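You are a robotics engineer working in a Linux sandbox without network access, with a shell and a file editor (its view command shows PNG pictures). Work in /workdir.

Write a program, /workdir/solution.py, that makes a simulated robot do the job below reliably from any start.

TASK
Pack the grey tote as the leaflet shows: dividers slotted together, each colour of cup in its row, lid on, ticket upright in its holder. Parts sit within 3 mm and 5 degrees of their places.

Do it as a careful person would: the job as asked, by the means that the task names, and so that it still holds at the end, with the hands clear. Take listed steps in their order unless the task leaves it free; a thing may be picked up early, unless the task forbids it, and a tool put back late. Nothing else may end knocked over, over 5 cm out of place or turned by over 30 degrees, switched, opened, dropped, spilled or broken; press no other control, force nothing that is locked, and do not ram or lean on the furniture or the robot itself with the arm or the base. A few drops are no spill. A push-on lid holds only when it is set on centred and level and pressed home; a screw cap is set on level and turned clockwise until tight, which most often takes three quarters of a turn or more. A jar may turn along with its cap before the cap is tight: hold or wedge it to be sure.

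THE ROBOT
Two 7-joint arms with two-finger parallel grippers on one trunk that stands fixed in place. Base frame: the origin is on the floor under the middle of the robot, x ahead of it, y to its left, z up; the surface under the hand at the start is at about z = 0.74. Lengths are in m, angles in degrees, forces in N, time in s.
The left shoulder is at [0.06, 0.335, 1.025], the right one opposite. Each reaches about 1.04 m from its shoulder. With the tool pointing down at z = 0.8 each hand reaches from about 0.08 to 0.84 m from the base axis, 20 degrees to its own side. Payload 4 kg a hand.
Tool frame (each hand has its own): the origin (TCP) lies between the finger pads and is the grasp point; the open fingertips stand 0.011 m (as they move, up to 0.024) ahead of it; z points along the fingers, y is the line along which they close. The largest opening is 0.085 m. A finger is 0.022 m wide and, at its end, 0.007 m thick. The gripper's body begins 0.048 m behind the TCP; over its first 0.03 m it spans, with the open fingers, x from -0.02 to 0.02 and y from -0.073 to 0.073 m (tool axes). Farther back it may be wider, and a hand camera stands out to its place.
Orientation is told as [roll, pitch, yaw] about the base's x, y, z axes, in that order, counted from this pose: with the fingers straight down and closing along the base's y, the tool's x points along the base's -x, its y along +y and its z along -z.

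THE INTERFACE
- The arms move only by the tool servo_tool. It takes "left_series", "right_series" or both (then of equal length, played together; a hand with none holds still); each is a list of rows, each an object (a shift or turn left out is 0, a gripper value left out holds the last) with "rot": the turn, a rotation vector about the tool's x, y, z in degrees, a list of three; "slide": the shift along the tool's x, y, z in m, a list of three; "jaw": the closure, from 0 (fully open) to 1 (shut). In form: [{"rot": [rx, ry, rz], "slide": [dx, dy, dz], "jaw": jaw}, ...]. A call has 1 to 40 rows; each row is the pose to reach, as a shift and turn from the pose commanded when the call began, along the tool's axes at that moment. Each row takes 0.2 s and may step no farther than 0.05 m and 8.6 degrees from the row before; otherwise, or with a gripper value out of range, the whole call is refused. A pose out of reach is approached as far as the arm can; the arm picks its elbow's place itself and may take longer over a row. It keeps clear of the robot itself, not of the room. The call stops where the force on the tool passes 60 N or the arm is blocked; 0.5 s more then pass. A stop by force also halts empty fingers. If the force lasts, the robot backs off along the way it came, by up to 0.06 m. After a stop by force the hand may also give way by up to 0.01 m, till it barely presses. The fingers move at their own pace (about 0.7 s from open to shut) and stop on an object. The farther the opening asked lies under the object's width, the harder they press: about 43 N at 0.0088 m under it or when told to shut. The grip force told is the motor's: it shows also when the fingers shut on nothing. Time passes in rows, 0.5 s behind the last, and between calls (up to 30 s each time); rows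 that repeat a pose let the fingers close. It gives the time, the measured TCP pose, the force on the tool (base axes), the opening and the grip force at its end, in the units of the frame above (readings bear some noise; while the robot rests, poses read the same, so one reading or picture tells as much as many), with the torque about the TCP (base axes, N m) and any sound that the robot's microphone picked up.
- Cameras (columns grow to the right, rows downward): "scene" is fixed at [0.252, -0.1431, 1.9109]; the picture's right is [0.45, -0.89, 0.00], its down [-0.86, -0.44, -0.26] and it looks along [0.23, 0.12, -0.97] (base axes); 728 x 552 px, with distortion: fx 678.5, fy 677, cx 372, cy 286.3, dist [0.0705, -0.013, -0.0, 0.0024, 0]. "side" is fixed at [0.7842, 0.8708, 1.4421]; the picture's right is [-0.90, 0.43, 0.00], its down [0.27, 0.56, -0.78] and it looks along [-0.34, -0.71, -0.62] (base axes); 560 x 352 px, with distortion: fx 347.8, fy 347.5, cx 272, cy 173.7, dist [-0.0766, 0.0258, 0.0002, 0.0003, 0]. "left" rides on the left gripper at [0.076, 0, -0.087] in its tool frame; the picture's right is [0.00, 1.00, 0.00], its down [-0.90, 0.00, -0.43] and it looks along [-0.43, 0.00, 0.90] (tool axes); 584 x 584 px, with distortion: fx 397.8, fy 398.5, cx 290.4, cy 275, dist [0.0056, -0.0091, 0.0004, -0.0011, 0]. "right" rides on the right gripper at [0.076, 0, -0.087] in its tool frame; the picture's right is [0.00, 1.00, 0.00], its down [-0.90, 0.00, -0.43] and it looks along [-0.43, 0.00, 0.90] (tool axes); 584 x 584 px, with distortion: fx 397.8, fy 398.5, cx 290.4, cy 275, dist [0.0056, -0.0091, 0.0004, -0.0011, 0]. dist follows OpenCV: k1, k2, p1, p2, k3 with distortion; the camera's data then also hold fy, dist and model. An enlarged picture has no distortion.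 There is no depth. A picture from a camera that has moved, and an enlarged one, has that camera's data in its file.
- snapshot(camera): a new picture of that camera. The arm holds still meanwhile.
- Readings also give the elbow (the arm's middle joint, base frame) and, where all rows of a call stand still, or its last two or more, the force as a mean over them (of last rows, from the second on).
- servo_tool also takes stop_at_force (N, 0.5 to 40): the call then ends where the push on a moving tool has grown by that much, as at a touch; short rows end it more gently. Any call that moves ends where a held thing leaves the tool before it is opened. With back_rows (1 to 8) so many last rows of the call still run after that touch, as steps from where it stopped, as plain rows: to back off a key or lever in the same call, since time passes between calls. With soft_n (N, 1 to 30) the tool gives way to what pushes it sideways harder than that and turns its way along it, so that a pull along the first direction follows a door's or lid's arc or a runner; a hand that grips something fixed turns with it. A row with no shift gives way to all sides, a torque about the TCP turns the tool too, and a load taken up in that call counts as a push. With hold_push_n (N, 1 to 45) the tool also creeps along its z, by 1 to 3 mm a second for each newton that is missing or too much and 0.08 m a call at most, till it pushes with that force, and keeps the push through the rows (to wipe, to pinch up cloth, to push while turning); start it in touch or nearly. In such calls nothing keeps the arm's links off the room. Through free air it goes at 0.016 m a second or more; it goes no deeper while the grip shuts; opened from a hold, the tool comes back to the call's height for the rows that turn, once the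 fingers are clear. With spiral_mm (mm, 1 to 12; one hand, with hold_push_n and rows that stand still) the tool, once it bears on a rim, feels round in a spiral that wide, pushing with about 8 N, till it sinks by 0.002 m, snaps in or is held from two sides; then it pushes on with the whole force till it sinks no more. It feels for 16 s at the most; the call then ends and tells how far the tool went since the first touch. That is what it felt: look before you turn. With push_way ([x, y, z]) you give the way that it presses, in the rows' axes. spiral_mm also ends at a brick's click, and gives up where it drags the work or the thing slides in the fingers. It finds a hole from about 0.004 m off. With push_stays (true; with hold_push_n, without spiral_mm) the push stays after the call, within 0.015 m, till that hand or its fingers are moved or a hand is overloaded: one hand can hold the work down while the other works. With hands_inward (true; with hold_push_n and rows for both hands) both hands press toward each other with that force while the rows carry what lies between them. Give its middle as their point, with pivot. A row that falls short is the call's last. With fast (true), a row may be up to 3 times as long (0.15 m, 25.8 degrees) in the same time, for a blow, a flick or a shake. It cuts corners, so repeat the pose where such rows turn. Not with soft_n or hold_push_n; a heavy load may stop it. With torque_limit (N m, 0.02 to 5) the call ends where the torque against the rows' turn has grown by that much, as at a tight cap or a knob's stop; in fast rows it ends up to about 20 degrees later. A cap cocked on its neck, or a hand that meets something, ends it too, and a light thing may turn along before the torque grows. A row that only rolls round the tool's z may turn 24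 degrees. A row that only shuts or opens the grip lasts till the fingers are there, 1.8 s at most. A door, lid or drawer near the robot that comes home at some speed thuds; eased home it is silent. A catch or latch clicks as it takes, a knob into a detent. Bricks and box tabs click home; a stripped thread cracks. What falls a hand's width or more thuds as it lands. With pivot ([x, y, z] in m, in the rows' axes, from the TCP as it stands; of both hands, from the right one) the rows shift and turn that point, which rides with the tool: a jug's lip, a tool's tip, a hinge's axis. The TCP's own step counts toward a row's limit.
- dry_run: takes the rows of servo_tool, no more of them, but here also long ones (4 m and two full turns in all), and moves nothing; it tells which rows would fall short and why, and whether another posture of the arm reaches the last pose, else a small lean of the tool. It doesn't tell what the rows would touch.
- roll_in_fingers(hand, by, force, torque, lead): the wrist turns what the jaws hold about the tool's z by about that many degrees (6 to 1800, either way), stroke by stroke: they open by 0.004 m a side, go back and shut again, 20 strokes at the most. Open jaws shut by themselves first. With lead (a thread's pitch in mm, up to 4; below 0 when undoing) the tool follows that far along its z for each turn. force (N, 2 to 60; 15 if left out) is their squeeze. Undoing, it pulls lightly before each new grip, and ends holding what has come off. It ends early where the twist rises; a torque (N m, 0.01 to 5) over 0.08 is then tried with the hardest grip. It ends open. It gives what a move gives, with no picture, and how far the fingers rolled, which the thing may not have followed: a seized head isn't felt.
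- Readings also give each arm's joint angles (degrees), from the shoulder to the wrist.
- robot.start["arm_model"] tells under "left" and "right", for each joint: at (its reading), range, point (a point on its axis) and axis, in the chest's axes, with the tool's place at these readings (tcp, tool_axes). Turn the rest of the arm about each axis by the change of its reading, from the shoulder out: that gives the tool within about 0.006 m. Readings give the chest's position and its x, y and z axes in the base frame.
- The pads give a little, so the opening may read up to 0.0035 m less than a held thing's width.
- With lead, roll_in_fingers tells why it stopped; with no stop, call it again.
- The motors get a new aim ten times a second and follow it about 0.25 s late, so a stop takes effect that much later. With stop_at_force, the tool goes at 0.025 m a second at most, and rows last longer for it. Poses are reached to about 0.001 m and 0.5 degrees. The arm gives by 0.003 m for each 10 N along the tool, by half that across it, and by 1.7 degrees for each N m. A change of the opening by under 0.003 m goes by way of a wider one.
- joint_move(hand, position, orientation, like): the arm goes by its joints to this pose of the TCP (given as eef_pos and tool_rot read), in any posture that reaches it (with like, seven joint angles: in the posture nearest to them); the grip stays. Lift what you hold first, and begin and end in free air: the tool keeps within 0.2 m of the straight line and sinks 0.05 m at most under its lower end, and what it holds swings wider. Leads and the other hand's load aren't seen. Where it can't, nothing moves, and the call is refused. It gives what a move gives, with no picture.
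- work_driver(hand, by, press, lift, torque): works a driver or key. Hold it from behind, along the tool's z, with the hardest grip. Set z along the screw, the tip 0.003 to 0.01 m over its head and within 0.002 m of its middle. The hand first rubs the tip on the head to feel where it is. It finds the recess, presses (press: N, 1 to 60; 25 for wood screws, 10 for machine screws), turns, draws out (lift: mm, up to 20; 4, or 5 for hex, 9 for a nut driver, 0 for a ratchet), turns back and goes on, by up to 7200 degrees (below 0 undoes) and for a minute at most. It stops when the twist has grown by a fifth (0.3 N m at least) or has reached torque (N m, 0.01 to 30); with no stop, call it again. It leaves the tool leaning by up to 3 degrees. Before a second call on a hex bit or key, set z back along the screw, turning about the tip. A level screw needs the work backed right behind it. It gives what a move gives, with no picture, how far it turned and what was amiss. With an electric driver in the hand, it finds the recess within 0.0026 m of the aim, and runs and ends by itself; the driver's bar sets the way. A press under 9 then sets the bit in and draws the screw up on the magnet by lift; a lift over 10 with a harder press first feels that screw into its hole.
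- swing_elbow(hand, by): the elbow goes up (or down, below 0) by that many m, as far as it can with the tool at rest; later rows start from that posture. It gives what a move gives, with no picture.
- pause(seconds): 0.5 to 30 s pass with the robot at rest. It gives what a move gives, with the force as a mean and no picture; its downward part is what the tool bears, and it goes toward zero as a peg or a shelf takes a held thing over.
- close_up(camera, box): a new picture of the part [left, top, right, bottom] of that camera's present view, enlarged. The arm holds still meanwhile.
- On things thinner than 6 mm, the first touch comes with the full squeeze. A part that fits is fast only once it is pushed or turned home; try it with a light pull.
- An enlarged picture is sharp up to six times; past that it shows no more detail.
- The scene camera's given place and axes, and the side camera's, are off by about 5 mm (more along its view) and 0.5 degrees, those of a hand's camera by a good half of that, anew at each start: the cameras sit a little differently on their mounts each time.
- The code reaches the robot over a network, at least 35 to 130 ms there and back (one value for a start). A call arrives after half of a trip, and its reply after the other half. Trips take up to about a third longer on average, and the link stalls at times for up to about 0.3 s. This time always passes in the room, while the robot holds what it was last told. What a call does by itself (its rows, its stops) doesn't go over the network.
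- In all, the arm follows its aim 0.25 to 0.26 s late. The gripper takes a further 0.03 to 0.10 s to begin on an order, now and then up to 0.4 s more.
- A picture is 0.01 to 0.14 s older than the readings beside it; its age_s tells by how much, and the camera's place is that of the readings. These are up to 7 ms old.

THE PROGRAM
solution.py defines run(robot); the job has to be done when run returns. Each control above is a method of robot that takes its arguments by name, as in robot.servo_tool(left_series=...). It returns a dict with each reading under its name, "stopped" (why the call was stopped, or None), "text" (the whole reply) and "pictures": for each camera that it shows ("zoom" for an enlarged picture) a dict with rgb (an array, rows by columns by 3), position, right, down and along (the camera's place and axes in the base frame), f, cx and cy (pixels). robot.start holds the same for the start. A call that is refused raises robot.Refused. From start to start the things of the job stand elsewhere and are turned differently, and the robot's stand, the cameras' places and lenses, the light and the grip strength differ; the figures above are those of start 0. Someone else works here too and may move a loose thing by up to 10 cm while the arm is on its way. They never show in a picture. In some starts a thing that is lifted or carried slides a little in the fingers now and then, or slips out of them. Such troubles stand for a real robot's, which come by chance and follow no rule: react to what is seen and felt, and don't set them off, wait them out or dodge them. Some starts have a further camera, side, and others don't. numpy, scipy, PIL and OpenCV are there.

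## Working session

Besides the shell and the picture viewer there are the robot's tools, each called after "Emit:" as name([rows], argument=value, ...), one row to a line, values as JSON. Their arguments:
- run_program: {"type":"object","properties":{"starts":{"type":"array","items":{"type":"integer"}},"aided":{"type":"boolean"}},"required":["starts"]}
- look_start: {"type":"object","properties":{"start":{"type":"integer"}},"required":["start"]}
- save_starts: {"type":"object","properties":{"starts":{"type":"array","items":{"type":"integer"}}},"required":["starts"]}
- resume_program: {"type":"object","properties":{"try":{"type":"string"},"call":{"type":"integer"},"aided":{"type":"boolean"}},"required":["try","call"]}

Start 0 reads:
time_s: 0.0
left_eef_pos: [0.5207, 0.1547, 1.0006]
left_tool_rot: [0.0, 0.0, 0.0]
left_wrist_force: [0.6, -0.7, -0.1]
left_moment: [0.01, -0.02, 0.03]
left_width: 0.0852
left_grasp_force: 0.0
left_joint angles: [3.7, 30.0, -28.2, 78.6, 14.1, 74.8, 147.6]
left_elbow: [0.2662, 0.3211, 1.3868]
right_eef_pos: [0.4735, -0.267, 1.0757]
right_tool_rot: [0.0, -0.1, 0.0]
right_wrist_force: [1.3, 0.7, 0.5]
right_moment: [0.0, 0.0, -0.03]
right_width: 0.085
right_grasp_force: 0.1
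right_joint angles: [-35.9, 31.6, -75.6, 82.3, 30.5, 89.1, 142.3]
right_elbow: [0.2275, -0.4651, 1.3856]
chest position: [-0.0002, 0.0002, 1.0249]
chest axes: [[1.0, 0.0004, 0.0], [-0.0004, 1.0, 0.0], [0.0, 0.0, 1.0]]
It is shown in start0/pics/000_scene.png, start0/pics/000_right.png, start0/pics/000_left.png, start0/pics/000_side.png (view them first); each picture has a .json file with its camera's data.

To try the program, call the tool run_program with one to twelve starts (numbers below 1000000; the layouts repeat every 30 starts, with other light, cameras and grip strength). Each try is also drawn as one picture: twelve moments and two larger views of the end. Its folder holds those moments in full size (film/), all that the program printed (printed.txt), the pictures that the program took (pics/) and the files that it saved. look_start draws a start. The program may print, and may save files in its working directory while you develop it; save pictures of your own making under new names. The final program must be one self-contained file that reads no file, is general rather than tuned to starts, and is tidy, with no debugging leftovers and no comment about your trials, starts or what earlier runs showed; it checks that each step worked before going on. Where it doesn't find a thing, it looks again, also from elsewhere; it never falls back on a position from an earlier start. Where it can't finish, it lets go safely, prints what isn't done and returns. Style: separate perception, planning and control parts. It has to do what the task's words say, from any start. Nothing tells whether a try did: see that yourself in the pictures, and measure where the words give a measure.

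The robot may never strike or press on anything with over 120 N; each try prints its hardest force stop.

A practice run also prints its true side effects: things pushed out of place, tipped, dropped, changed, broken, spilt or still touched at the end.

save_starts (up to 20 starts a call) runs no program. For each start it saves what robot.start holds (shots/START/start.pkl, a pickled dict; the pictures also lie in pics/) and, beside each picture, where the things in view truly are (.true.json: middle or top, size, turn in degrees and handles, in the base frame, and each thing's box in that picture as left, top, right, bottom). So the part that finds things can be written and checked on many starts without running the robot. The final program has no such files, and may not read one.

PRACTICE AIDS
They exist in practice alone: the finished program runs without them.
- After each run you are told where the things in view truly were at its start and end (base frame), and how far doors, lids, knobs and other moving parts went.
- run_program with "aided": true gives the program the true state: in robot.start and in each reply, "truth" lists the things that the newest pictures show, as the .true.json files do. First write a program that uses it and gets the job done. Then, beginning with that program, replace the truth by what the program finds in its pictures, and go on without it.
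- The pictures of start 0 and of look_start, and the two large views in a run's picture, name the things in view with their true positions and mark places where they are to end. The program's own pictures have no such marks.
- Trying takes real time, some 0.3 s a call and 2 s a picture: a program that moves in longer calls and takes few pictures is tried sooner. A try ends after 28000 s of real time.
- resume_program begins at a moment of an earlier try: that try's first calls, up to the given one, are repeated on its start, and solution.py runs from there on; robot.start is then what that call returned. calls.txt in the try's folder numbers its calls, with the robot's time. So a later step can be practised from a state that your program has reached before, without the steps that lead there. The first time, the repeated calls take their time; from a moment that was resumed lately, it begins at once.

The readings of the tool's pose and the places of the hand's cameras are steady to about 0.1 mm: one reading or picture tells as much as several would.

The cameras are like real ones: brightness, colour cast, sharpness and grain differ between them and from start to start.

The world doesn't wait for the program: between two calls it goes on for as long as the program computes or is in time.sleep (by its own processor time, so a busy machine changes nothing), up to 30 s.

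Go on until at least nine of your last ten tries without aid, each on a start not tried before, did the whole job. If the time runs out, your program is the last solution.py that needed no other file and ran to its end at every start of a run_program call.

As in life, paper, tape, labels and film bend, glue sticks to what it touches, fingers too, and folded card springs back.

```bash
cd /workdir; ls -laR . | head -60; nproc; free -g; python3 -V
```

```text
.:
total 16
drwxr-xr-x  4 agent agent 4096 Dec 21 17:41 .
drwxr-xr-x 22 root  root  4096 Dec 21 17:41 ..
drwxr-xr-x  2 agent agent 4096 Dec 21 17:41 pics
drwxr-xr-x  3 agent agent 4096 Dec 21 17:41 start0

./pics:
total 8
drwxr-xr-x 2 agent agent 4096 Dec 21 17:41 .
drwxr-xr-x 4 agent agent 4096 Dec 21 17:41 ..

./start0:
total 12
drwxr-xr-x 3 agent agent 4096 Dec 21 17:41 .
drwxr-xr-x 4 agent agent 4096 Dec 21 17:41 ..
drwxr-xr-x 2 agent agent 4096 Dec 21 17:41 pics

./start0/pics:
total 1604
drwxr-xr-x 2 agent agent   4096 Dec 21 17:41 .
drwxr-xr-x 3 agent agent   4096 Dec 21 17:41 ..
-rw-r--r-- 1 agent agent    275 Jan  1  1970 000_left.json
-rw-r--r-- 1 agent agent 389004 Jan  1  1970 000_left.png
-rw-r--r-- 1 agent agent    273 Jan  1  1970 000_right.json
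-rw-r--r-- 1 agent agent 392780 Jan  1  1970 000_right.png
-rw-r--r-- 1 agent agent    273 Jan  1  1970 000_scene.json
-rw-r--r-- 1 agent agent 544769 Jan  1  1970 000_scene.png
-rw-r--r-- 1 agent agent    276 Jan  1  1970 000_side.json
-rw-r--r-- 1 agent agent 285372 Jan  1  1970 000_side.png
2
               total        used        free      shared  buff/cache   available
Mem:               3           0           3           0           0           3
Swap:              0           0           0
Python 3.13.15
```

View /workdir/start0/pics/000_scene.png

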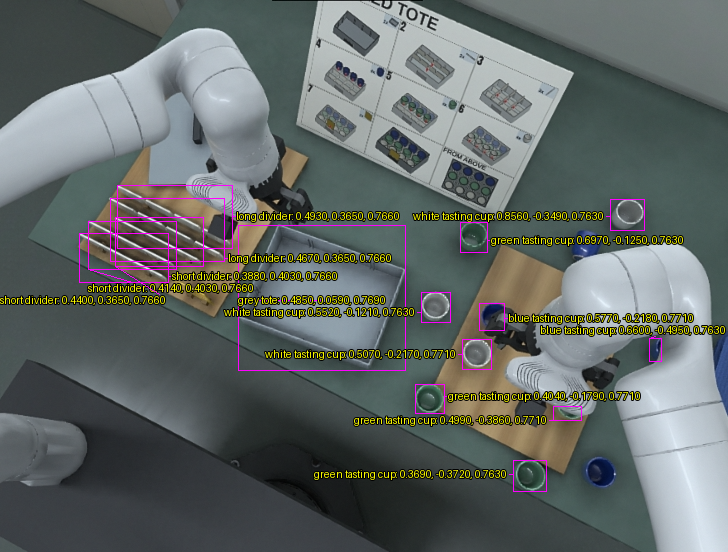

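View /workdir/start0/pics/000_right.png

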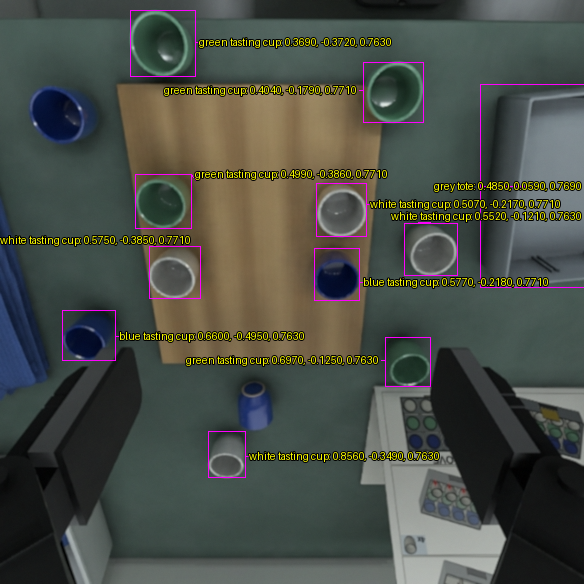

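View /workdir/start0/pics/000_left.png

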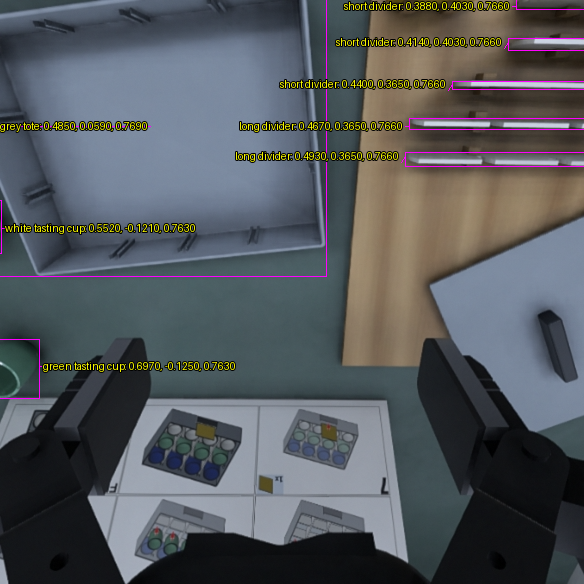

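View /workdir/start0/pics/000_side.png

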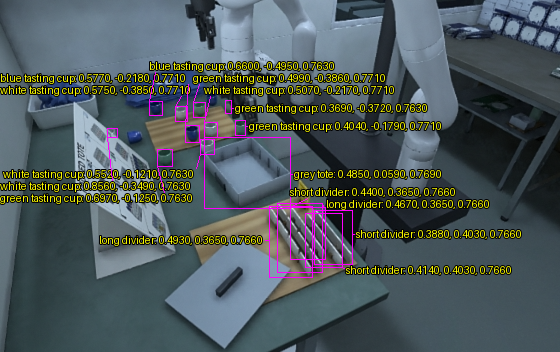

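Emit:
save_starts(starts=[0,1,2,3,4,5,6,7,8,9,10,11,12,13,14,15,16,17,18,19])

```text
shots/0: start.pkl, pics/000_scene.true.json, pics/000_right.true.json, pics/000_left.true.json, pics/000_side.true.json
shots/1: start.pkl, pics/000_scene.true.json, pics/000_right.true.json, pics/000_left.true.json, pics/000_side.true.json
shots/2: start.pkl, pics/000_scene.true.json, pics/000_right.true.json, pics/000_left.true.json, pics/000_side.true.json
shots/3: start.pkl, pics/000_scene.true.json, pics/000_right.true.json, pics/000_left.true.json, pics/000_side.true.json
shots/4: start.pkl, pics/000_scene.true.json, pics/000_right.true.json, pics/000_left.true.json, pics/000_side.true.json
shots/5: start.pkl, pics/000_scene.true.json, pics/000_right.true.json, pics/000_left.true.json, pics/000_side.true.json
shots/6: start.pkl, pics/000_scene.true.json, pics/000_right.true.json, pics/000_left.true.json, pics/000_side.true.json
shots/7: start.pkl, pics/000_scene.true.json, pics/000_right.true.json, pics/000_left.true.json, pics/000_side.true.json
shots/8: start.pkl, pics/000_scene.true.json, pics/000_right.true.json, pics/000_left.true.json, pics/000_side.true.json
shots/9: start.pkl, pics/000_scene.true.json, pics/000_right.true.json, pics/000_left.true.json, pics/000_side.true.json
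shots/10: start.pkl, pics/000_scene.true.json, pics/000_right.true.json, pics/000_left.true.json, pics/000_side.true.json
shots/11: start.pkl, pics/000_scene.true.json, pics/000_right.true.json, pics/000_left.true.json, pics/000_side.true.json
shots/12: start.pkl, pics/000_scene.true.json, pics/000_right.true.json, pics/000_left.true.json, pics/000_side.true.json
shots/13: start.pkl, pics/000_scene.true.json, pics/000_right.true.json, pics/000_left.true.json, pics/000_side.true.json
shots/14: start.pkl, pics/000_scene.true.json, pics/000_right.true.json, pics/000_left.true.json, pics/000_side.true.json
shots/15: start.pkl, pics/000_scene.true.json, pics/000_right.true.json, pics/000_left.true.json, pics/000_side.true.json
shots/16: start.pkl, pics/000_scene.true.json, pics/000_right.true.json, pics/000_left.true.json, pics/000_side.true.json
shots/17: start.pkl, pics/000_scene.true.json, pics/000_right.true.json, pics/000_left.true.json, pics/000_side.true.json
shots/18: start.pkl, pics/000_scene.true.json, pics/000_right.true.json, pics/000_left.true.json, pics/000_side.true.json
shots/19: start.pkl, pics/000_scene.true.json, pics/000_right.true.json, pics/000_left.true.json, pics/000_side.true.json
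```

```bash
cd /workdir; cat start0/pics/*.json; ls -R shots | head -40; pip list 2>/dev/null
```

```text
{"position": [0.4441, 0.1552, 1.0871], "right": [0.0006, 1.0, -0.0024], "down": [0.9031, 0.0004, 0.4294], "along": [0.4294, -0.0024, -0.9031], "f": 397.8, "cx": 290.4, "cy": 275.0, "fy": 398.5, "dist": [0.0056, -0.0091, 0.0004, -0.0011, 0], "model": "radial", "age_s": 0.036}{"position": [0.397, -0.267, 1.162], "right": [0.0008, 1.0, -0.0022], "down": [0.9027, 0.0002, 0.4304], "along": [0.4304, -0.0023, -0.9027], "f": 397.8, "cx": 290.4, "cy": 275.0, "fy": 398.5, "dist": [0.0056, -0.0091, 0.0004, -0.0011, 0], "model": "radial", "age_s": 0.025}{"position": [0.252, -0.1431, 1.9109], "right": [0.4517, -0.8922, 0.0], "down": [-0.8626, -0.4368, -0.2553], "along": [0.2277, 0.1153, -0.9669], "f": 678.5, "cx": 372.0, "cy": 286.3, "fy": 677.0, "dist": [0.0705, -0.013, -0.0, 0.0024, 0], "model": "radial", "age_s": 0.084}{"position": [0.7842, 0.8708, 1.4421], "right": [-0.9019, 0.4319, 0.0], "down": [0.2683, 0.5602, -0.7837], "along": [-0.3385, -0.7069, -0.6211], "f": 347.8, "cx": 272.0, "cy": 173.7, "fy": 347.5, "dist": [-0.0766, 0.0258, 0.0002, 0.0003, 0], "model": "radial", "age_s": 0.057}shots:
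0
1
10
11
12
13
14
15
16
17
18
19
2
3
4
5
6
7
8
9

shots/0:
pics
start.pkl

shots/0/pics:
000_left.json
000_left.png
000_left.true.json
000_right.json
000_right.png
000_right.true.json
000_scene.json
000_scene.png
000_scene.true.json
000_side.json
000_side.png
000_side.true.json
```

Emit:
save_starts(starts=[20,21,22,23,24,25,26,27,28,29])

```text
shots/20: start.pkl, pics/000_scene.true.json, pics/000_right.true.json, pics/000_left.true.json, pics/000_side.true.json
shots/21: start.pkl, pics/000_scene.true.json, pics/000_right.true.json, pics/000_left.true.json, pics/000_side.true.json
shots/22: start.pkl, pics/000_scene.true.json, pics/000_right.true.json, pics/000_left.true.json, pics/000_side.true.json
shots/23: start.pkl, pics/000_scene.true.json, pics/000_right.true.json, pics/000_left.true.json, pics/000_side.true.json
shots/24: start.pkl, pics/000_scene.true.json, pics/000_right.true.json, pics/000_left.true.json, pics/000_side.true.json
shots/25: start.pkl, pics/000_scene.true.json, pics/000_right.true.json, pics/000_left.true.json, pics/000_side.true.json
shots/26: start.pkl, pics/000_scene.true.json, pics/000_right.true.json, pics/000_left.true.json, pics/000_side.true.json
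shots/27: start.pkl, pics/000_scene.true.json, pics/000_right.true.json, pics/000_left.true.json, pics/000_side.true.json
shots/28: start.pkl, pics/000_scene.true.json, pics/000_right.true.json, pics/000_left.true.json, pics/000_side.true.json
shots/29: start.pkl, pics/000_scene.true.json, pics/000_right.true.json, pics/000_left.true.json, pics/000_side.true.json
```

```bash
cd /workdir; cat shots/0/pics/000_scene.true.json; echo; cat shots/0/pics/000_side.true.json; python3 -c "
import pickle
d=pickle.load(open('shots/0/start.pkl','rb'))
for k,v in d.items():
    if k=='pictures':
        for c,p in v.items(): print(c,{a:(b if a!='rgb' else b.shape) for a,b in p.items()})
    else: print(k,':',v)
"; python3 -c "import cv2,scipy,numpy,PIL;print(cv2.__version__,scipy.__version__,numpy.__version__,PIL.__version__)"; python3 -c "import matplotlib"; python3 -c "import numba"; which gcc
```

```text
{"time_s": 0.0, "things": [{"name": "grey tote", "centre": [0.485, 0.059, 0.769], "size": [0.235, 0.184, 0.058], "yaw": 96.0, "tilt": 0, "foot_top_z": [0.74, 0.798], "box": [238, 225, 405, 370]}, {"name": "long divider", "centre": [0.467, 0.365, 0.766], "size": [0.228, 0.003, 0.036], "yaw": -90.0, "tilt": 0, "foot_top_z": [0.748, 0.784], "box": [110, 198, 224, 261]}, {"name": "long divider", "centre": [0.493, 0.365, 0.766], "size": [0.228, 0.003, 0.036], "yaw": -90.0, "tilt": 0, "foot_top_z": [0.748, 0.784], "box": [117, 185, 232, 248]}, {"name": "short divider", "centre": [0.388, 0.403, 0.766], "size": [0.17, 0.003, 0.036], "yaw": -90.0, "tilt": 0, "foot_top_z": [0.748, 0.784], "box": [79, 233, 168, 282]}, {"name": "short divider", "centre": [0.414, 0.403, 0.766], "size": [0.17, 0.003, 0.036], "yaw": -90.0, "tilt": 0, "foot_top_z": [0.748, 0.784], "box": [88, 221, 176, 269]}, {"name":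 "short divider", "centre": [0.44, 0.365, 0.766], "size": [0.17, 0.003, 0.036], "yaw": -90.0, "tilt": 0, "foot_top_z": [0.748, 0.784], "box": [115, 217, 203, 266]}, {"name": "white tasting cup", "centre": [0.552, -0.121, 0.763], "size": [0.046, 0.046, 0.046], "yaw": -129.0, "tilt": 0, "foot_top_z": [0.74, 0.786], "box": [421, 292, 450, 322]}, {"name": "white tasting cup", "centre": [0.507, -0.217, 0.771], "size": [0.046, 0.046, 0.046], "yaw": 5.0, "tilt": 0, "foot_top_z": [0.748, 0.794], "box": [462, 339, 491, 369]}, {"name": "white tasting cup", "centre": [0.575, -0.385, 0.771], "size": [0.046, 0.046, 0.046], "yaw": 126.0, "tilt": 0, "foot_top_z": [0.748, 0.794]}, {"name": "white tasting cup", "centre": [0.856, -0.349, 0.763], "size": [0.046, 0.046, 0.046], "yaw": 29.0, "tilt": 0, "foot_top_z": [0.74, 0.786], "box": [610, 199, 644, 230]}, {"name": "green tasting cup", "centre": [0.369, -0.372, 0.763], "size": [0.046, 0.046, 0.046], "yaw": -11.0, "tilt": 0, "foot_top_z": [0.74, 0.786], "box": [513, 460, 546, 491]}, {"name": "green tasting cup", "centre": [0.404, -0.179, 0.771], "size": [0.046, 0.046, 0.046], "yaw": -128.0, "tilt": 0, "foot_top_z": [0.748, 0.794], "box": [415, 384, 444, 413]}, {"name": "green tasting cup", "centre": [0.697, -0.125, 0.763], "size": [0.046, 0.046, 0.046], "yaw": -164.0, "tilt": 0, "foot_top_z": [0.74, 0.786], "box": [460, 222, 487, 252]}, {"name": "green tasting cup", "centre": [0.499, -0.386, 0.771], "size": [0.046, 0.046, 0.046], "yaw": 173.0, "tilt": 0, "foot_top_z": [0.748, 0.794], "box": [553, 406, 581, 420]}, {"name": "blue tasting cup", "centre": [0.577, -0.218, 0.771], "size": [0.046, 0.046, 0.046], "yaw": 44.0, "tilt": 0, "foot_top_z": [0.748, 0.794], "box": [479, 303, 504, 330]}, {"name": "blue tasting cup", "centre": [0.66, -0.495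, 0.763], "size": [0.046, 0.046, 0.046], "yaw": -99.0, "tilt": 0, "foot_top_z": [0.74, 0.786], "box": [649, 338, 661, 361]}]}
{"time_s": 0.0, "things": [{"name": "grey tote", "centre": [0.485, 0.059, 0.769], "size": [0.235, 0.184, 0.058], "yaw": 96.0, "tilt": 0, "foot_top_z": [0.74, 0.798], "box": [204, 137, 290, 208]}, {"name": "long divider", "centre": [0.467, 0.365, 0.766], "size": [0.228, 0.003, 0.036], "yaw": -90.0, "tilt": 0, "foot_top_z": [0.748, 0.784], "box": [277, 203, 322, 272]}, {"name": "long divider", "centre": [0.493, 0.365, 0.766], "size": [0.228, 0.003, 0.036], "yaw": -90.0, "tilt": 0, "foot_top_z": [0.748, 0.784], "box": [269, 206, 312, 277]}, {"name": "short divider", "centre": [0.388, 0.403, 0.766], "size": [0.17, 0.003, 0.036], "yaw": -90.0, "tilt": 0, "foot_top_z": [0.748, 0.784], "box": [314, 210, 352, 264]}, {"name": "short divider", "centre": [0.414, 0.403, 0.766], "size": [0.17, 0.003, 0.036], "yaw": -90.0, "tilt": 0, "foot_top_z": [0.748, 0.784], "box": [305, 213, 342, 267]}, {"name": "short divider", "centre": [0.44, 0.365, 0.766], "size": [0.17, 0.003, 0.036], "yaw": -90.0, "tilt": 0, "foot_top_z": [0.748, 0.784], "box": [290, 207, 325, 259]}, {"name": "white tasting cup", "centre": [0.552, -0.121, 0.763], "size": [0.046, 0.046, 0.046], "yaw": -129.0, "tilt": 0, "foot_top_z": [0.74, 0.786], "box": [200, 139, 214, 154]}, {"name": "white tasting cup", "centre": [0.507, -0.217, 0.771], "size": [0.046, 0.046, 0.046], "yaw": 5.0, "tilt": 0, "foot_top_z": [0.748, 0.794], "box": [204, 122, 217, 137]}, {"name": "white tasting cup", "centre": [0.575, -0.385, 0.771], "size": [0.046, 0.046, 0.046], "yaw": 126.0, "tilt": 0, "foot_top_z": [0.748, 0.794], "box": [175, 106, 187, 121]}, {"name": "white tasting cup", "centre": [0.856, -0.349, 0.763], "size":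 [0.046, 0.046, 0.046], "yaw": 29.0, "tilt": 0, "foot_top_z": [0.74, 0.786], "box": [107, 128, 117, 137]}, {"name": "green tasting cup", "centre": [0.369, -0.372, 0.763], "size": [0.046, 0.046, 0.046], "yaw": -11.0, "tilt": 0, "foot_top_z": [0.74, 0.786], "box": [225, 100, 231, 113]}, {"name": "green tasting cup", "centre": [0.404, -0.179, 0.771], "size": [0.046, 0.046, 0.046], "yaw": -128.0, "tilt": 0, "foot_top_z": [0.748, 0.794], "box": [235, 120, 245, 135]}, {"name": "green tasting cup", "centre": [0.697, -0.125, 0.763], "size": [0.046, 0.046, 0.046], "yaw": -164.0, "tilt": 0, "foot_top_z": [0.74, 0.786], "box": [157, 149, 172, 166]}, {"name": "green tasting cup", "centre": [0.499, -0.386, 0.771], "size": [0.046, 0.046, 0.046], "yaw": 173.0, "tilt": 0, "foot_top_z": [0.748, 0.794], "box": [193, 102, 205, 117]}, {"name": "blue tasting cup", "centre": [0.577, -0.218, 0.771], "size": [0.046, 0.046, 0.046], "yaw": 44.0, "tilt": 0, "foot_top_z": [0.748, 0.794], "box": [185, 125, 199, 142]}, {"name": "blue tasting cup", "centre": [0.66, -0.495, 0.763], "size": [0.046, 0.046, 0.046], "yaw": -99.0, "tilt": 0, "foot_top_z": [0.74, 0.786], "box": [149, 101, 162, 115]}]}stopped : None
text : time_s: 0.0
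left_eef_pos: [0.5207, 0.1547, 1.0006]
left_tool_rot: [0.0, 0.0, 0.0]
left_wrist_force: [0.6, -0.7, -0.1]
left_moment: [0.01, -0.02, 0.03]
left_width: 0.0852
left_grasp_force: 0.0
left_joint angles: [3.7, 30.0, -28.2, 78.6, 14.1, 74.8, 147.6]
left_elbow: [0.2662, 0.3211, 1.3868]
right_eef_pos: [0.4735, -0.267, 1.0757]
right_tool_rot: [0.0, -0.1, 0.0]
right_wrist_force: [1.3, 0.7, 0.5]
right_moment: [0.0, 0.0, -0.03]
right_width: 0.085
right_grasp_force: 0.1
right_joint angles: [-35.9, 31.6, -75.6, 82.3, 30.5, 89.1, 142.3]
right_elbow: [0.2275, -0.4651, 1.3856]
chest position: [-0.0002, 0.0002, 1.0249]
chest axes: [[1.0, 0.0004, 0.0], [-0.0004, 1.0, 0.0], [0.0, 0.0, 1.0]]
time_s : 0.0
left_eef_pos : [0.5207, 0.1547, 1.0006]
left_tool_rot : [0.0, 0.0, 0.0]
left_wrist_force : [0.6, -0.7, -0.1]
left_moment : [0.01, -0.02, 0.03]
left_width : 0.0852
left_grasp_force : 0.0
left_joint angles : [3.7, 30.0, -28.2, 78.6, 14.1, 74.8, 147.6]
left_elbow : [0.2662, 0.3211, 1.3868]
right_eef_pos : [0.4735, -0.267, 1.0757]
right_tool_rot : [0.0, -0.1, 0.0]
right_wrist_force : [1.3, 0.7, 0.5]
right_moment : [0.0, 0.0, -0.03]
right_width : 0.085
right_grasp_force : 0.1
right_joint angles : [-35.9, 31.6, -75.6, 82.3, 30.5, 89.1, 142.3]
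right_elbow : [0.2275, -0.4651, 1.3856]
chest position : [-0.0002, 0.0002, 1.0249]
chest axes : [[1.0, 0.0004, 0.0], [-0.0004, 1.0, 0.0], [0.0, 0.0, 1.0]]
scene {'position': array([ 0.252 , -0.1431,  1.9109]), 'right': array([ 0.4517, -0.8922,  0.    ]), 'down': array([-0.8626, -0.4368, -0.2553]), 'along': array([ 0.2277,  0.1153, -0.9669]), 'f': 678.5, 'cx': 372.0, 'cy': 286.3, 'fy': 677.0, 'dist': array([ 0.0705, -0.013 , -0.    ,  0.0024,  0.    ]), 'model': 'radial', 'age_s': 0.084, 'rgb': (552, 728, 3)}
right {'position': array([ 0.397, -0.267,  1.162]), 'right': array([ 8.0e-04,  1.0e+00, -2.2e-03]), 'down': array([9.027e-01, 2.000e-04, 4.304e-01]), 'along': array([ 0.4304, -0.0023, -0.9027]), 'f': 397.8, 'cx': 290.4, 'cy': 275.0, 'fy': 398.5, 'dist': array([ 0.0056, -0.0091,  0.0004, -0.0011,  0.    ]), 'model': 'radial', 'age_s': 0.025, 'rgb': (584, 584, 3)}
left {'position': array([0.4441, 0.1552, 1.0871]), 'right': array([ 6.0e-04,  1.0e+00, -2.4e-03]), 'down': array([9.031e-01, 4.000e-04, 4.294e-01]), 'along': array([ 0.4294, -0.0024, -0.9031]), 'f': 397.8, 'cx': 290.4, 'cy': 275.0, 'fy': 398.5, 'dist': array([ 0.0056, -0.0091,  0.0004, -0.0011,  0.    ]), 'model': 'radial', 'age_s': 0.036, 'rgb': (584, 584, 3)}
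side {'position': array([0.7842, 0.8708, 1.4421]), 'right': array([-0.9019,  0.4319,  0.    ]), 'down': array([ 0.2683,  0.5602, -0.7837]), 'along': array([-0.3385, -0.7069, -0.6211]), 'f': 347.8, 'cx': 272.0, 'cy': 173.7, 'fy': 347.5, 'dist': array([-0.0766,  0.0258,  0.0002,  0.0003,  0.    ]), 'model': 'radial', 'age_s': 0.057, 'rgb': (352, 560, 3)}
arm_model : {'left': {'at': [3.7, 29.99, -28.16, 78.64, 14.15, 74.84, 147.64], 'range': [[-175.0, 175.0], [-126.0, 126.0], [-175.0, 175.0], [2.0, 145.0], [-175.0, 175.0], [-117.0, 117.0], [-175.0, 175.0]], 'point': [[0.06, 0.33, -0.1284], [0.0603, 0.3354, 0.0], [0.1657, 0.3349, 0.1822], [0.2677, 0.3227, 0.3659], [0.4347, 0.2096, 0.3129], [0.521, 0.1548, 0.2852], [0.5209, 0.1546, 0.1177]], 'axis': [[0.0, 0.0, -1.0], [0.0646, 0.9979, 0.0], [0.4989, -0.0323, 0.8661], [0.4648, 0.8534, -0.2359], [0.8154, -0.5164, -0.2616], [0.535, 0.8448, 0.0], [0.0, 0.0, -1.0]], 'slides': [False, False, False, False, False, False, False], 'tcp': [0.5209, 0.1546, -0.0243], 'tool_axes': [[-1.0, -0.0003, 0.0], [-0.0003, 1.0, 0.0], [0.0, 0.0, -1.0]]}, 'right': {'at': [-35.93, 31.56, -75.56, 82.28, 30.48, 89.1, 142.25], 'range': [[-175.0, 175.0], [-126.0, 126.0], [-175.0, 175.0], [2.0, 145.0], [-175.0, 175.0], [-117.0, 117.0], [-175.0, 175.0]], 'point': [[0.06, -0.33, -0.1284], [0.0568, -0.3344, 0.0], [0.1423, -0.4041, 0.1793], [0.2281, -0.4643, 0.3618], [0.3895, -0.3324, 0.3619], [0.4732, -0.2674, 0.3603], [0.4732, -0.2672, 0.1929]], 'axis': [[0.0, 0.0, 1.0], [0.5867, 0.8098, 0.0], [-0.4238, 0.3071, -0.8521], [-0.5219, 0.6861, 0.5068], [-0.7905, -0.6122, 0.0148], [-0.6123, 0.7906, -0.0004], [-0.0009, -0.0002, 1.0]], 'slides': [False, False, False, False, False, False, False], 'tcp': [0.4734, -0.2672, 0.0508], 'tool_axes': [[-1.0, -0.0001, -0.0009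], [-0.0001, 1.0, 0.0002], [0.0009, 0.0002, -1.0]]}}
4.12.0 1.16.1 2.3.5 12.3.0Traceback (most recent call last):
  File "<string>", line 1, in <module>
    import matplotlib
ModuleNotFoundError: No module named 'matplotlib'
Traceback (most recent call last):
  File "<string>", line 1, in <module>
    import numba
ModuleNotFoundError: No module named 'numba'
which: no gcc in (/usr/local/sbin:/usr/local/bin:/usr/sbin:/usr/bin:/sbin:/bin)
```

```bash
cd /workdir; mkdir -p dev v; cat > dev/mont.py <<'E'
import sys, cv2, numpy as np
def mont(files, cols, scale=1.0, labels=None):
    ims=[]
    for i,f in enumerate(files):
        im=cv2.imread(f) if isinstance(f,str) else f
        if im is None: continue
        im=cv2.resize(im,None,fx=scale,fy=scale,interpolation=cv2.INTER_AREA if scale<1 else cv2.INTER_CUBIC)
        l=labels[i] if labels else (f.split('/')[-1] if isinstance(f,str) else str(i))
        cv2.putText(im,str(l),(4,16),0,0.5,(0,255,255),1)
        ims.append(im)
    h=max(i.shape[0] for i in ims); w=max(i.shape[1] for i in ims)
    rows=(len(ims)+cols-1)//cols
    out=np.zeros((rows*h,cols*w,3),np.uint8)
    for k,im in enumerate(ims):
        out[k//cols*h:k//cols*h+im.shape[0],k%cols*w:k%cols*w+im.shape[1]]=im
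    return out
if __name__=='__main__':
    cv2.imwrite(sys.argv[1],mont(sys.argv[4:],int(sys.argv[2]),float(sys.argv[3])))
E
python3 -c "
import sys; sys.path.insert(0,'dev')
from mont import *
for k in range(5):
    r=range(k*6,k*6+6)
    cv2.imwrite(f'v/m{k}.png',mont([f'shots/{i}/pics/000_scene.png' for i in r],3,0.9,list(r)))
"
```

```text
(no output)
```

View /workdir/v/m0.png

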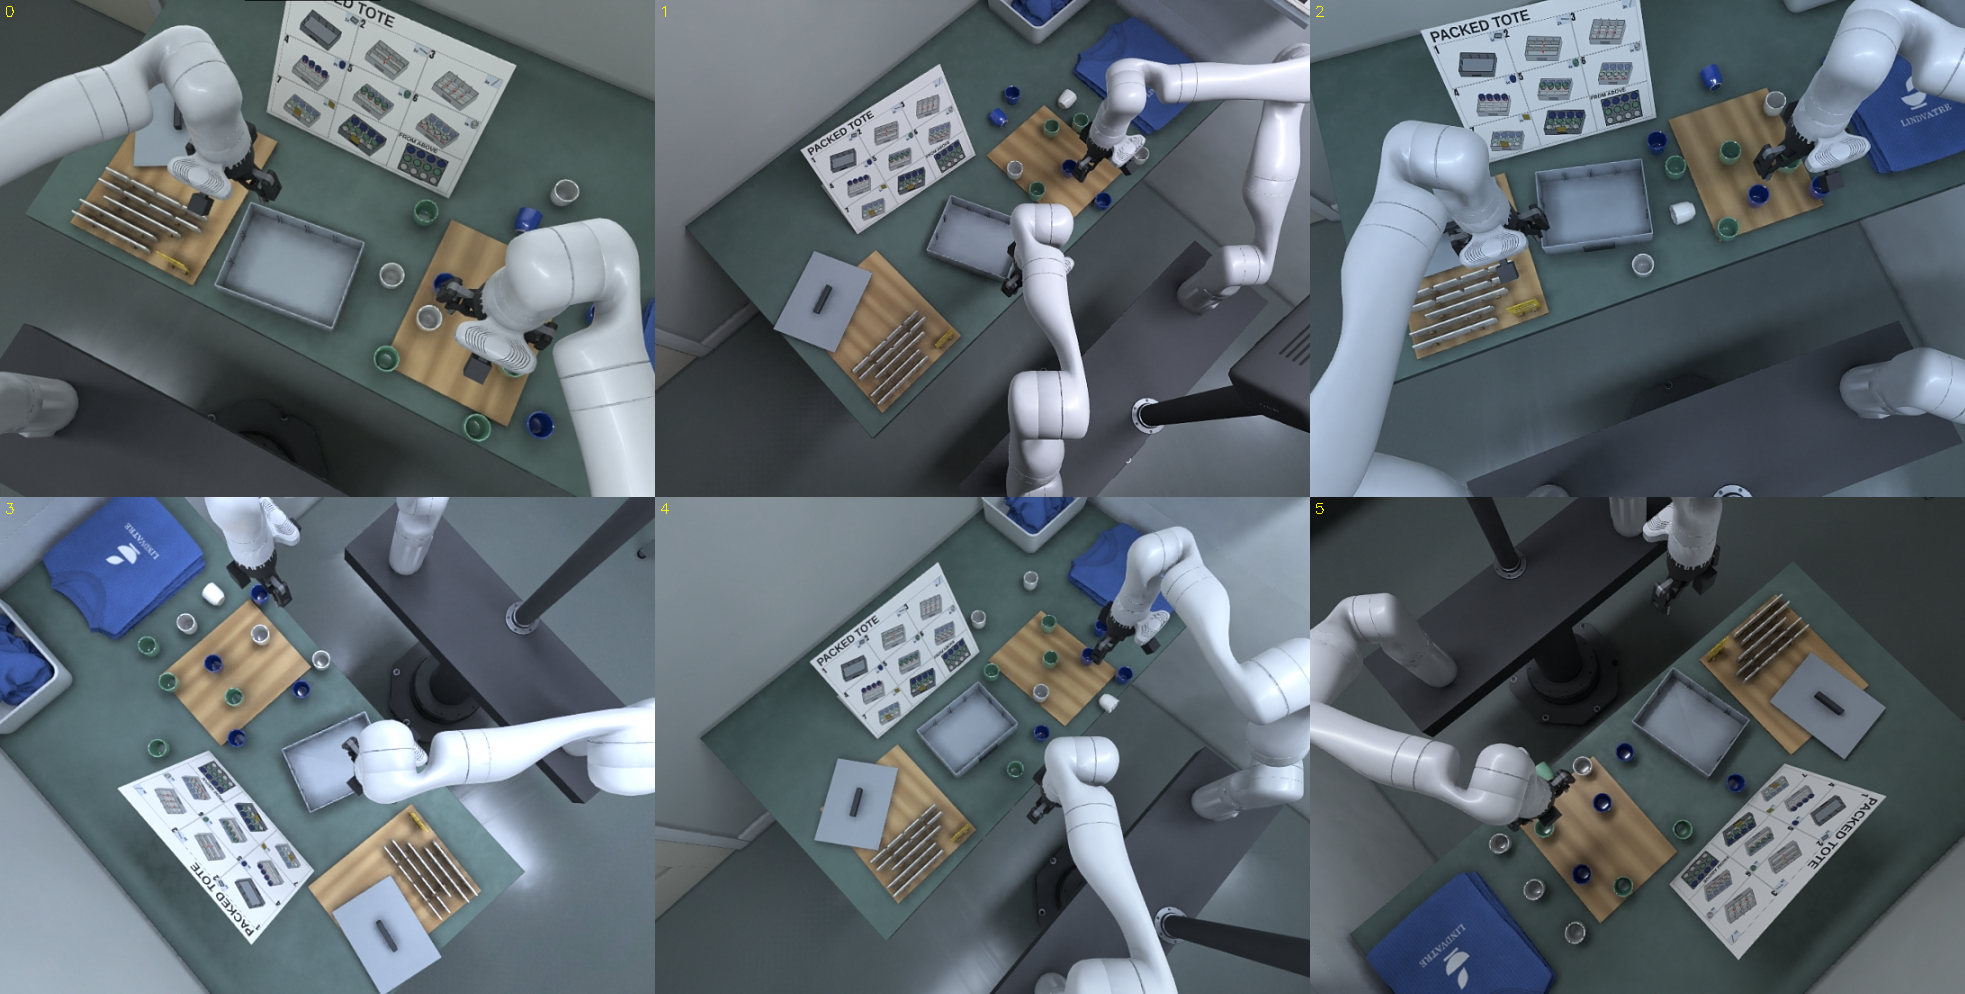

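View /workdir/v/m1.png

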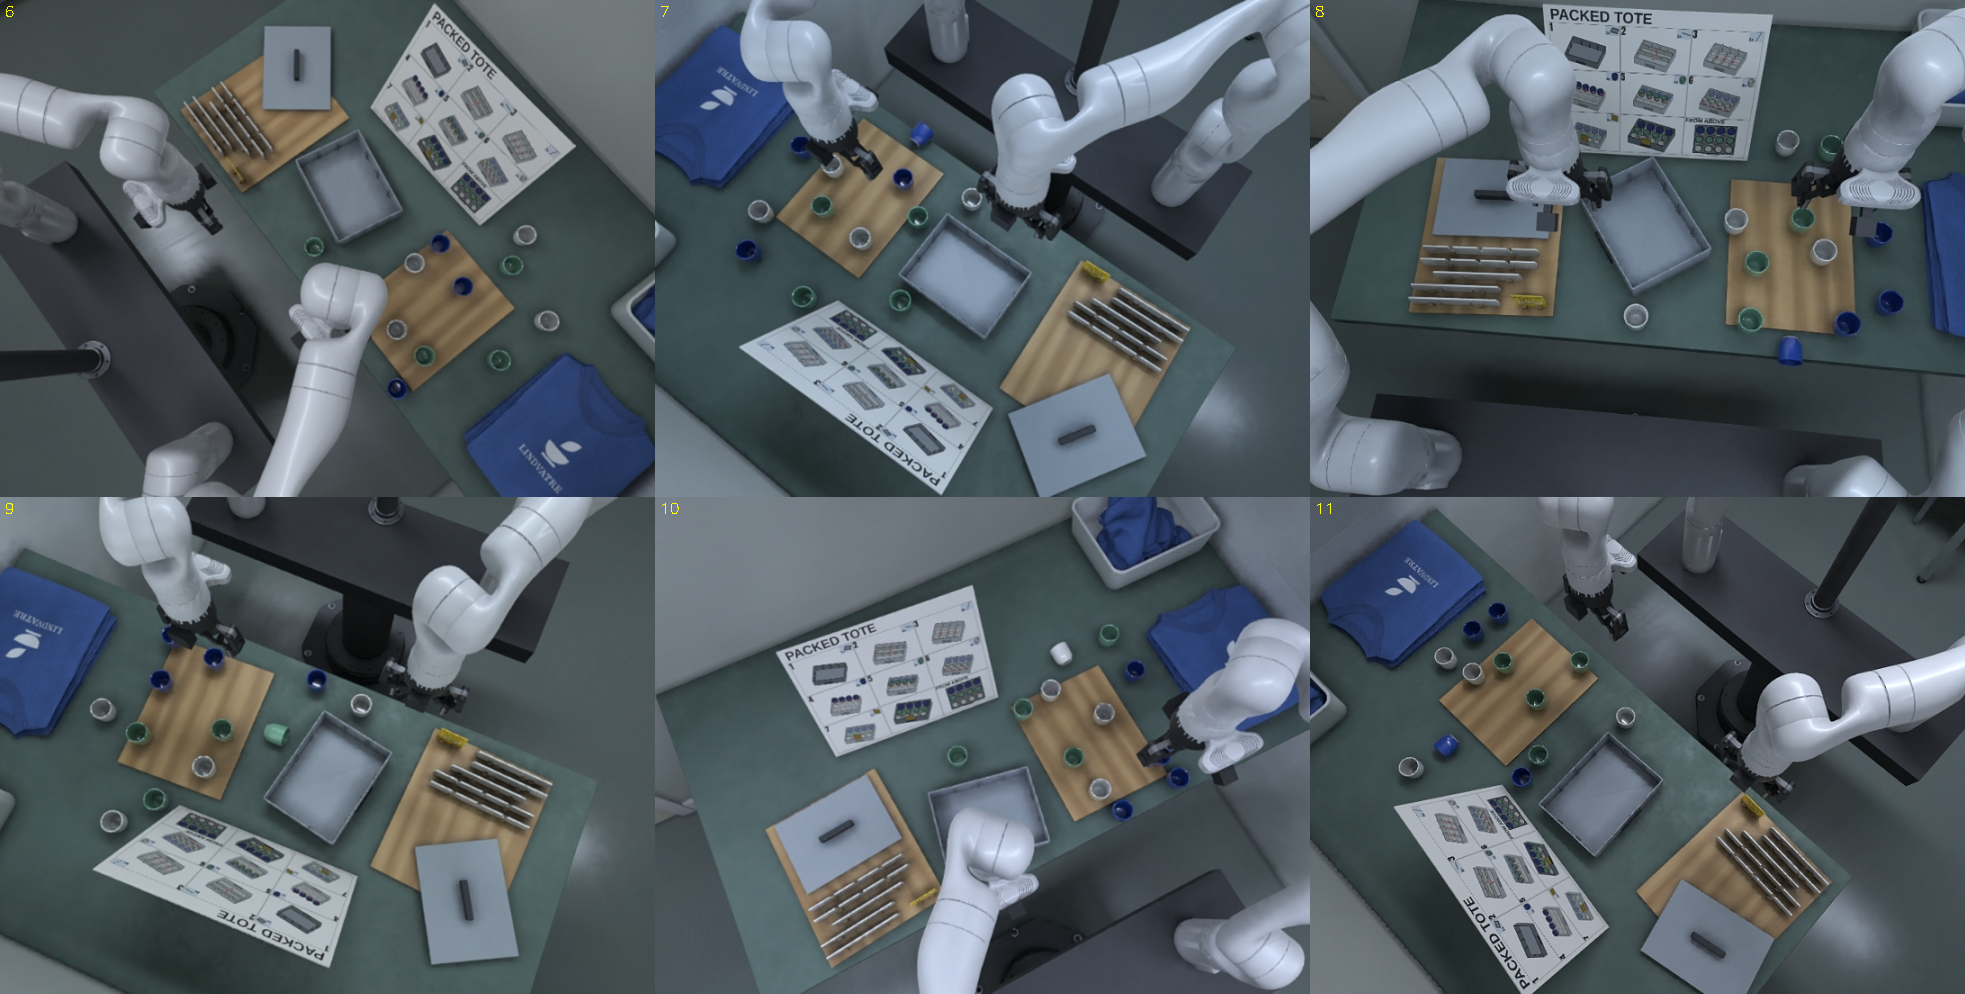

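```bash
cd /workdir; cat > dev/util.py <<'E'
import pickle, json, cv2, numpy as np, glob, sys
sys.path.insert(0,'/workdir/dev')
from mont import mont
def load(i): return pickle.load(open(f'/workdir/shots/{i}/start.pkl','rb'))
def truth(i):
    out={}
    for f in glob.glob(f'/workdir/shots/{i}/pics/*.true.json'):
        for t in json.load(open(f))['things']:
            out[(t['name'],tuple(t.get('centre',t.get('top',[]))))]=t
    return list(out.values())
def loadpic(png):
    d=json.load(open(png[:-4]+'.json'))
    d={k:(np.array(v) if isinstance(v,list) else v) for k,v in d.items()}
    d['rgb']=cv2.imread(png)[:,:,::-1].copy()
    return d
def proj(p,X):
    X=np.asarray(X,float)-p['position']
    z=X@p['along']; x=X@p['right']/z; y=X@p['down']/z
    k=p.get('dist')
    if k is not None:
        r2=x*x+y*y; s=1+k[0]*r2+k[1]*r2*r2+k[4]*r2**3
        x,y=x*s+2*k[2]*x*y+k[3]*(r2+2*x*x), y*s+k[2]*(r2+2*y*y)+2*k[3]*x*y
    return np.stack([p['f']*x+p['cx'],p.get('fy',p['f'])*y+p['cy']],-1)
def top(p,z=0.76,x0=0.2,x1=1.05,y0=-0.7,y1=0.65,res=0.002):
    xs=np.arange(x1,x0,-res); ys=np.arange(y1,y0,-res)
    X,Y=np.meshgrid(xs,ys,indexing='ij')
    uv=proj(p,np.stack([X,Y,np.full_like(X,z)],-1)).astype(np.float32)
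    return cv2.remap(p['rgb'],uv[...,0],uv[...,1],cv2.INTER_CUBIC)[:,:,::-1].copy()
E
python3 -c "
import sys; sys.path.insert(0,'dev')
from util import *
for k in range(3):
    r=range(k*10,k*10+10)
    cv2.imwrite(f'v/m{k}.png',mont([top(load(i)['pictures']['scene'],res=0.0022) for i in r],3,1,list(r)))
names=set()
for i in range(30):
    T=truth(i); d=load(i)
    names|={t['name'] for t in T}
    print(i,'side' in d['pictures'],[ (t['centre'],t['yaw']) for t in T if 'tote' in t['name'] and 'lid' not in t['name']], sum('cup' in t['name'] for t in T), [(t['name'][:5],t['centre'],t['yaw'],t['tilt']) for t in T if t['tilt']!=0], [(t['name'],t['centre'],t['size'],t['yaw']) for t in T if 'cup' not in t['name'] and 'divider' not in t['name'] and t['name']!='grey tote'])
print(names)
"
```

```text
0 True [([0.485, 0.059, 0.769], 96.0)] 10 [] []
1 True [([0.587, -0.019, 0.769], 25.0)] 10 [('white', [0.52, -0.528, 0.761], 15.0, 86), ('white', [0.727, -0.528, 0.761], 12.0, 86), ('green', [0.492, -0.176, 0.761], 1.0, 86), ('blue ', [0.824, -0.336, 0.761], 104.0, 86)] []
2 True [([0.605, 0.057, 0.769], -102.0)] 10 [('white', [0.534, -0.125, 0.761], 4.0, 86)] []
3 True [([0.566, -0.041, 0.769], -17.0)] 10 [('white', [0.514, -0.588, 0.761], 11.0, 86)] []
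4 True [([0.689, -0.012, 0.769], -95.0)] 10 [('white', [0.454, -0.368, 0.761], -93.0, 86)] []
5 True [([0.6, 0.063, 0.769], -168.0)] 10 [('green', [0.455, -0.302, 0.761], -92.0, 86)] []
6 True [([0.687, -0.044, 0.769], 79.0)] 10 [] []
7 True [([0.52, 0.07, 0.769], -90.0)] 10 [('blue ', [0.307, -0.229, 0.761], 84.0, 86)] []
8 True [([0.531, 0.003, 0.769], -146.0)] 10 [('blue ', [0.306, -0.298, 0.761], 74.0, 86)] []
9 True [([0.631, 0.148, 0.769], 170.0)] 10 [('green', [0.584, -0.005, 0.761], -1.0, 86)] []
10 True [([0.494, -0.051, 0.769], 78.0)] 10 [('white', [0.779, -0.405, 0.761], -89.0, 86)] []
11 True [([0.706, -0.049, 0.769], -178.0)] 10 [('blue ', [0.878, -0.413, 0.761], 95.0, 86)] []
12 True [([0.577, 0.201, 0.769], 1.0)] 10 [('white', [0.631, -0.025, 0.761], -178.0, 86)] []
13 True [([0.701, -0.011, 0.769], -72.0)] 10 [('white', [0.465, -0.351, 0.761], 93.0, 86), ('white', [0.886, -0.38, 0.761], 91.0, 86)] []
14 True [([0.657, -0.055, 0.769], -71.0)] 10 [('white', [0.875, -0.481, 0.761], -80.0, 86)] []
15 True [([0.535, -0.017, 0.769], 93.0)] 10 [('white', [0.687, -0.528, 0.761], -177.0, 86)] []
16 True [([0.561, 0.095, 0.769], -153.0)] 10 [('blue ', [0.432, -0.436, 0.761], 19.0, 86)] []
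17 True [([0.573, 0.054, 0.769], 62.0)] 10 [('green', [0.356, -0.23, 0.761], 88.0, 88)] []
18 True [([0.606, 0.039, 0.769], 82.0)] 10 [('blue ', [0.682, -0.486, 0.761], -160.0, 86)] []
19 True [([0.653, 0.096, 0.769], -91.0)] 10 [] []
20 True [([0.527, 0.06, 0.769], 172.0)] 10 [('green', [0.356, -0.211, 0.761], 76.0, 86), ('blue ', [0.686, -0.477, 0.761], -3.0, 86)] []
21 True [([0.541, -0.006, 0.769], -134.0)] 10 [('blue ', [0.43, -0.414, 0.763], -15.0, 1)] []
22 True [([0.574, 0.024, 0.769], -112.0)] 10 [('white', [0.357, -0.381, 0.761], -84.0, 88)] []
23 True [([0.602, 0.136, 0.769], -1.0)] 10 [] []
24 True [([0.598, -0.037, 0.769], 4.0)] 10 [] []
25 True [([0.644, -0.029, 0.769], 87.0)] 10 [('green', [0.826, -0.457, 0.761], -79.0, 86)] []
26 True [([0.532, -0.041, 0.769], 7.0)] 10 [] []
27 True [([0.542, 0.038, 0.769], -91.0)] 10 [] []
28 True [([0.594, 0.033, 0.769], -89.0)] 10 [] []
29 True [([0.647, 0.129, 0.769], 2.0)] 10 [] []
{'blue tasting cup', 'green tasting cup', 'white tasting cup', 'long divider', 'grey tote', 'short divider'}
```

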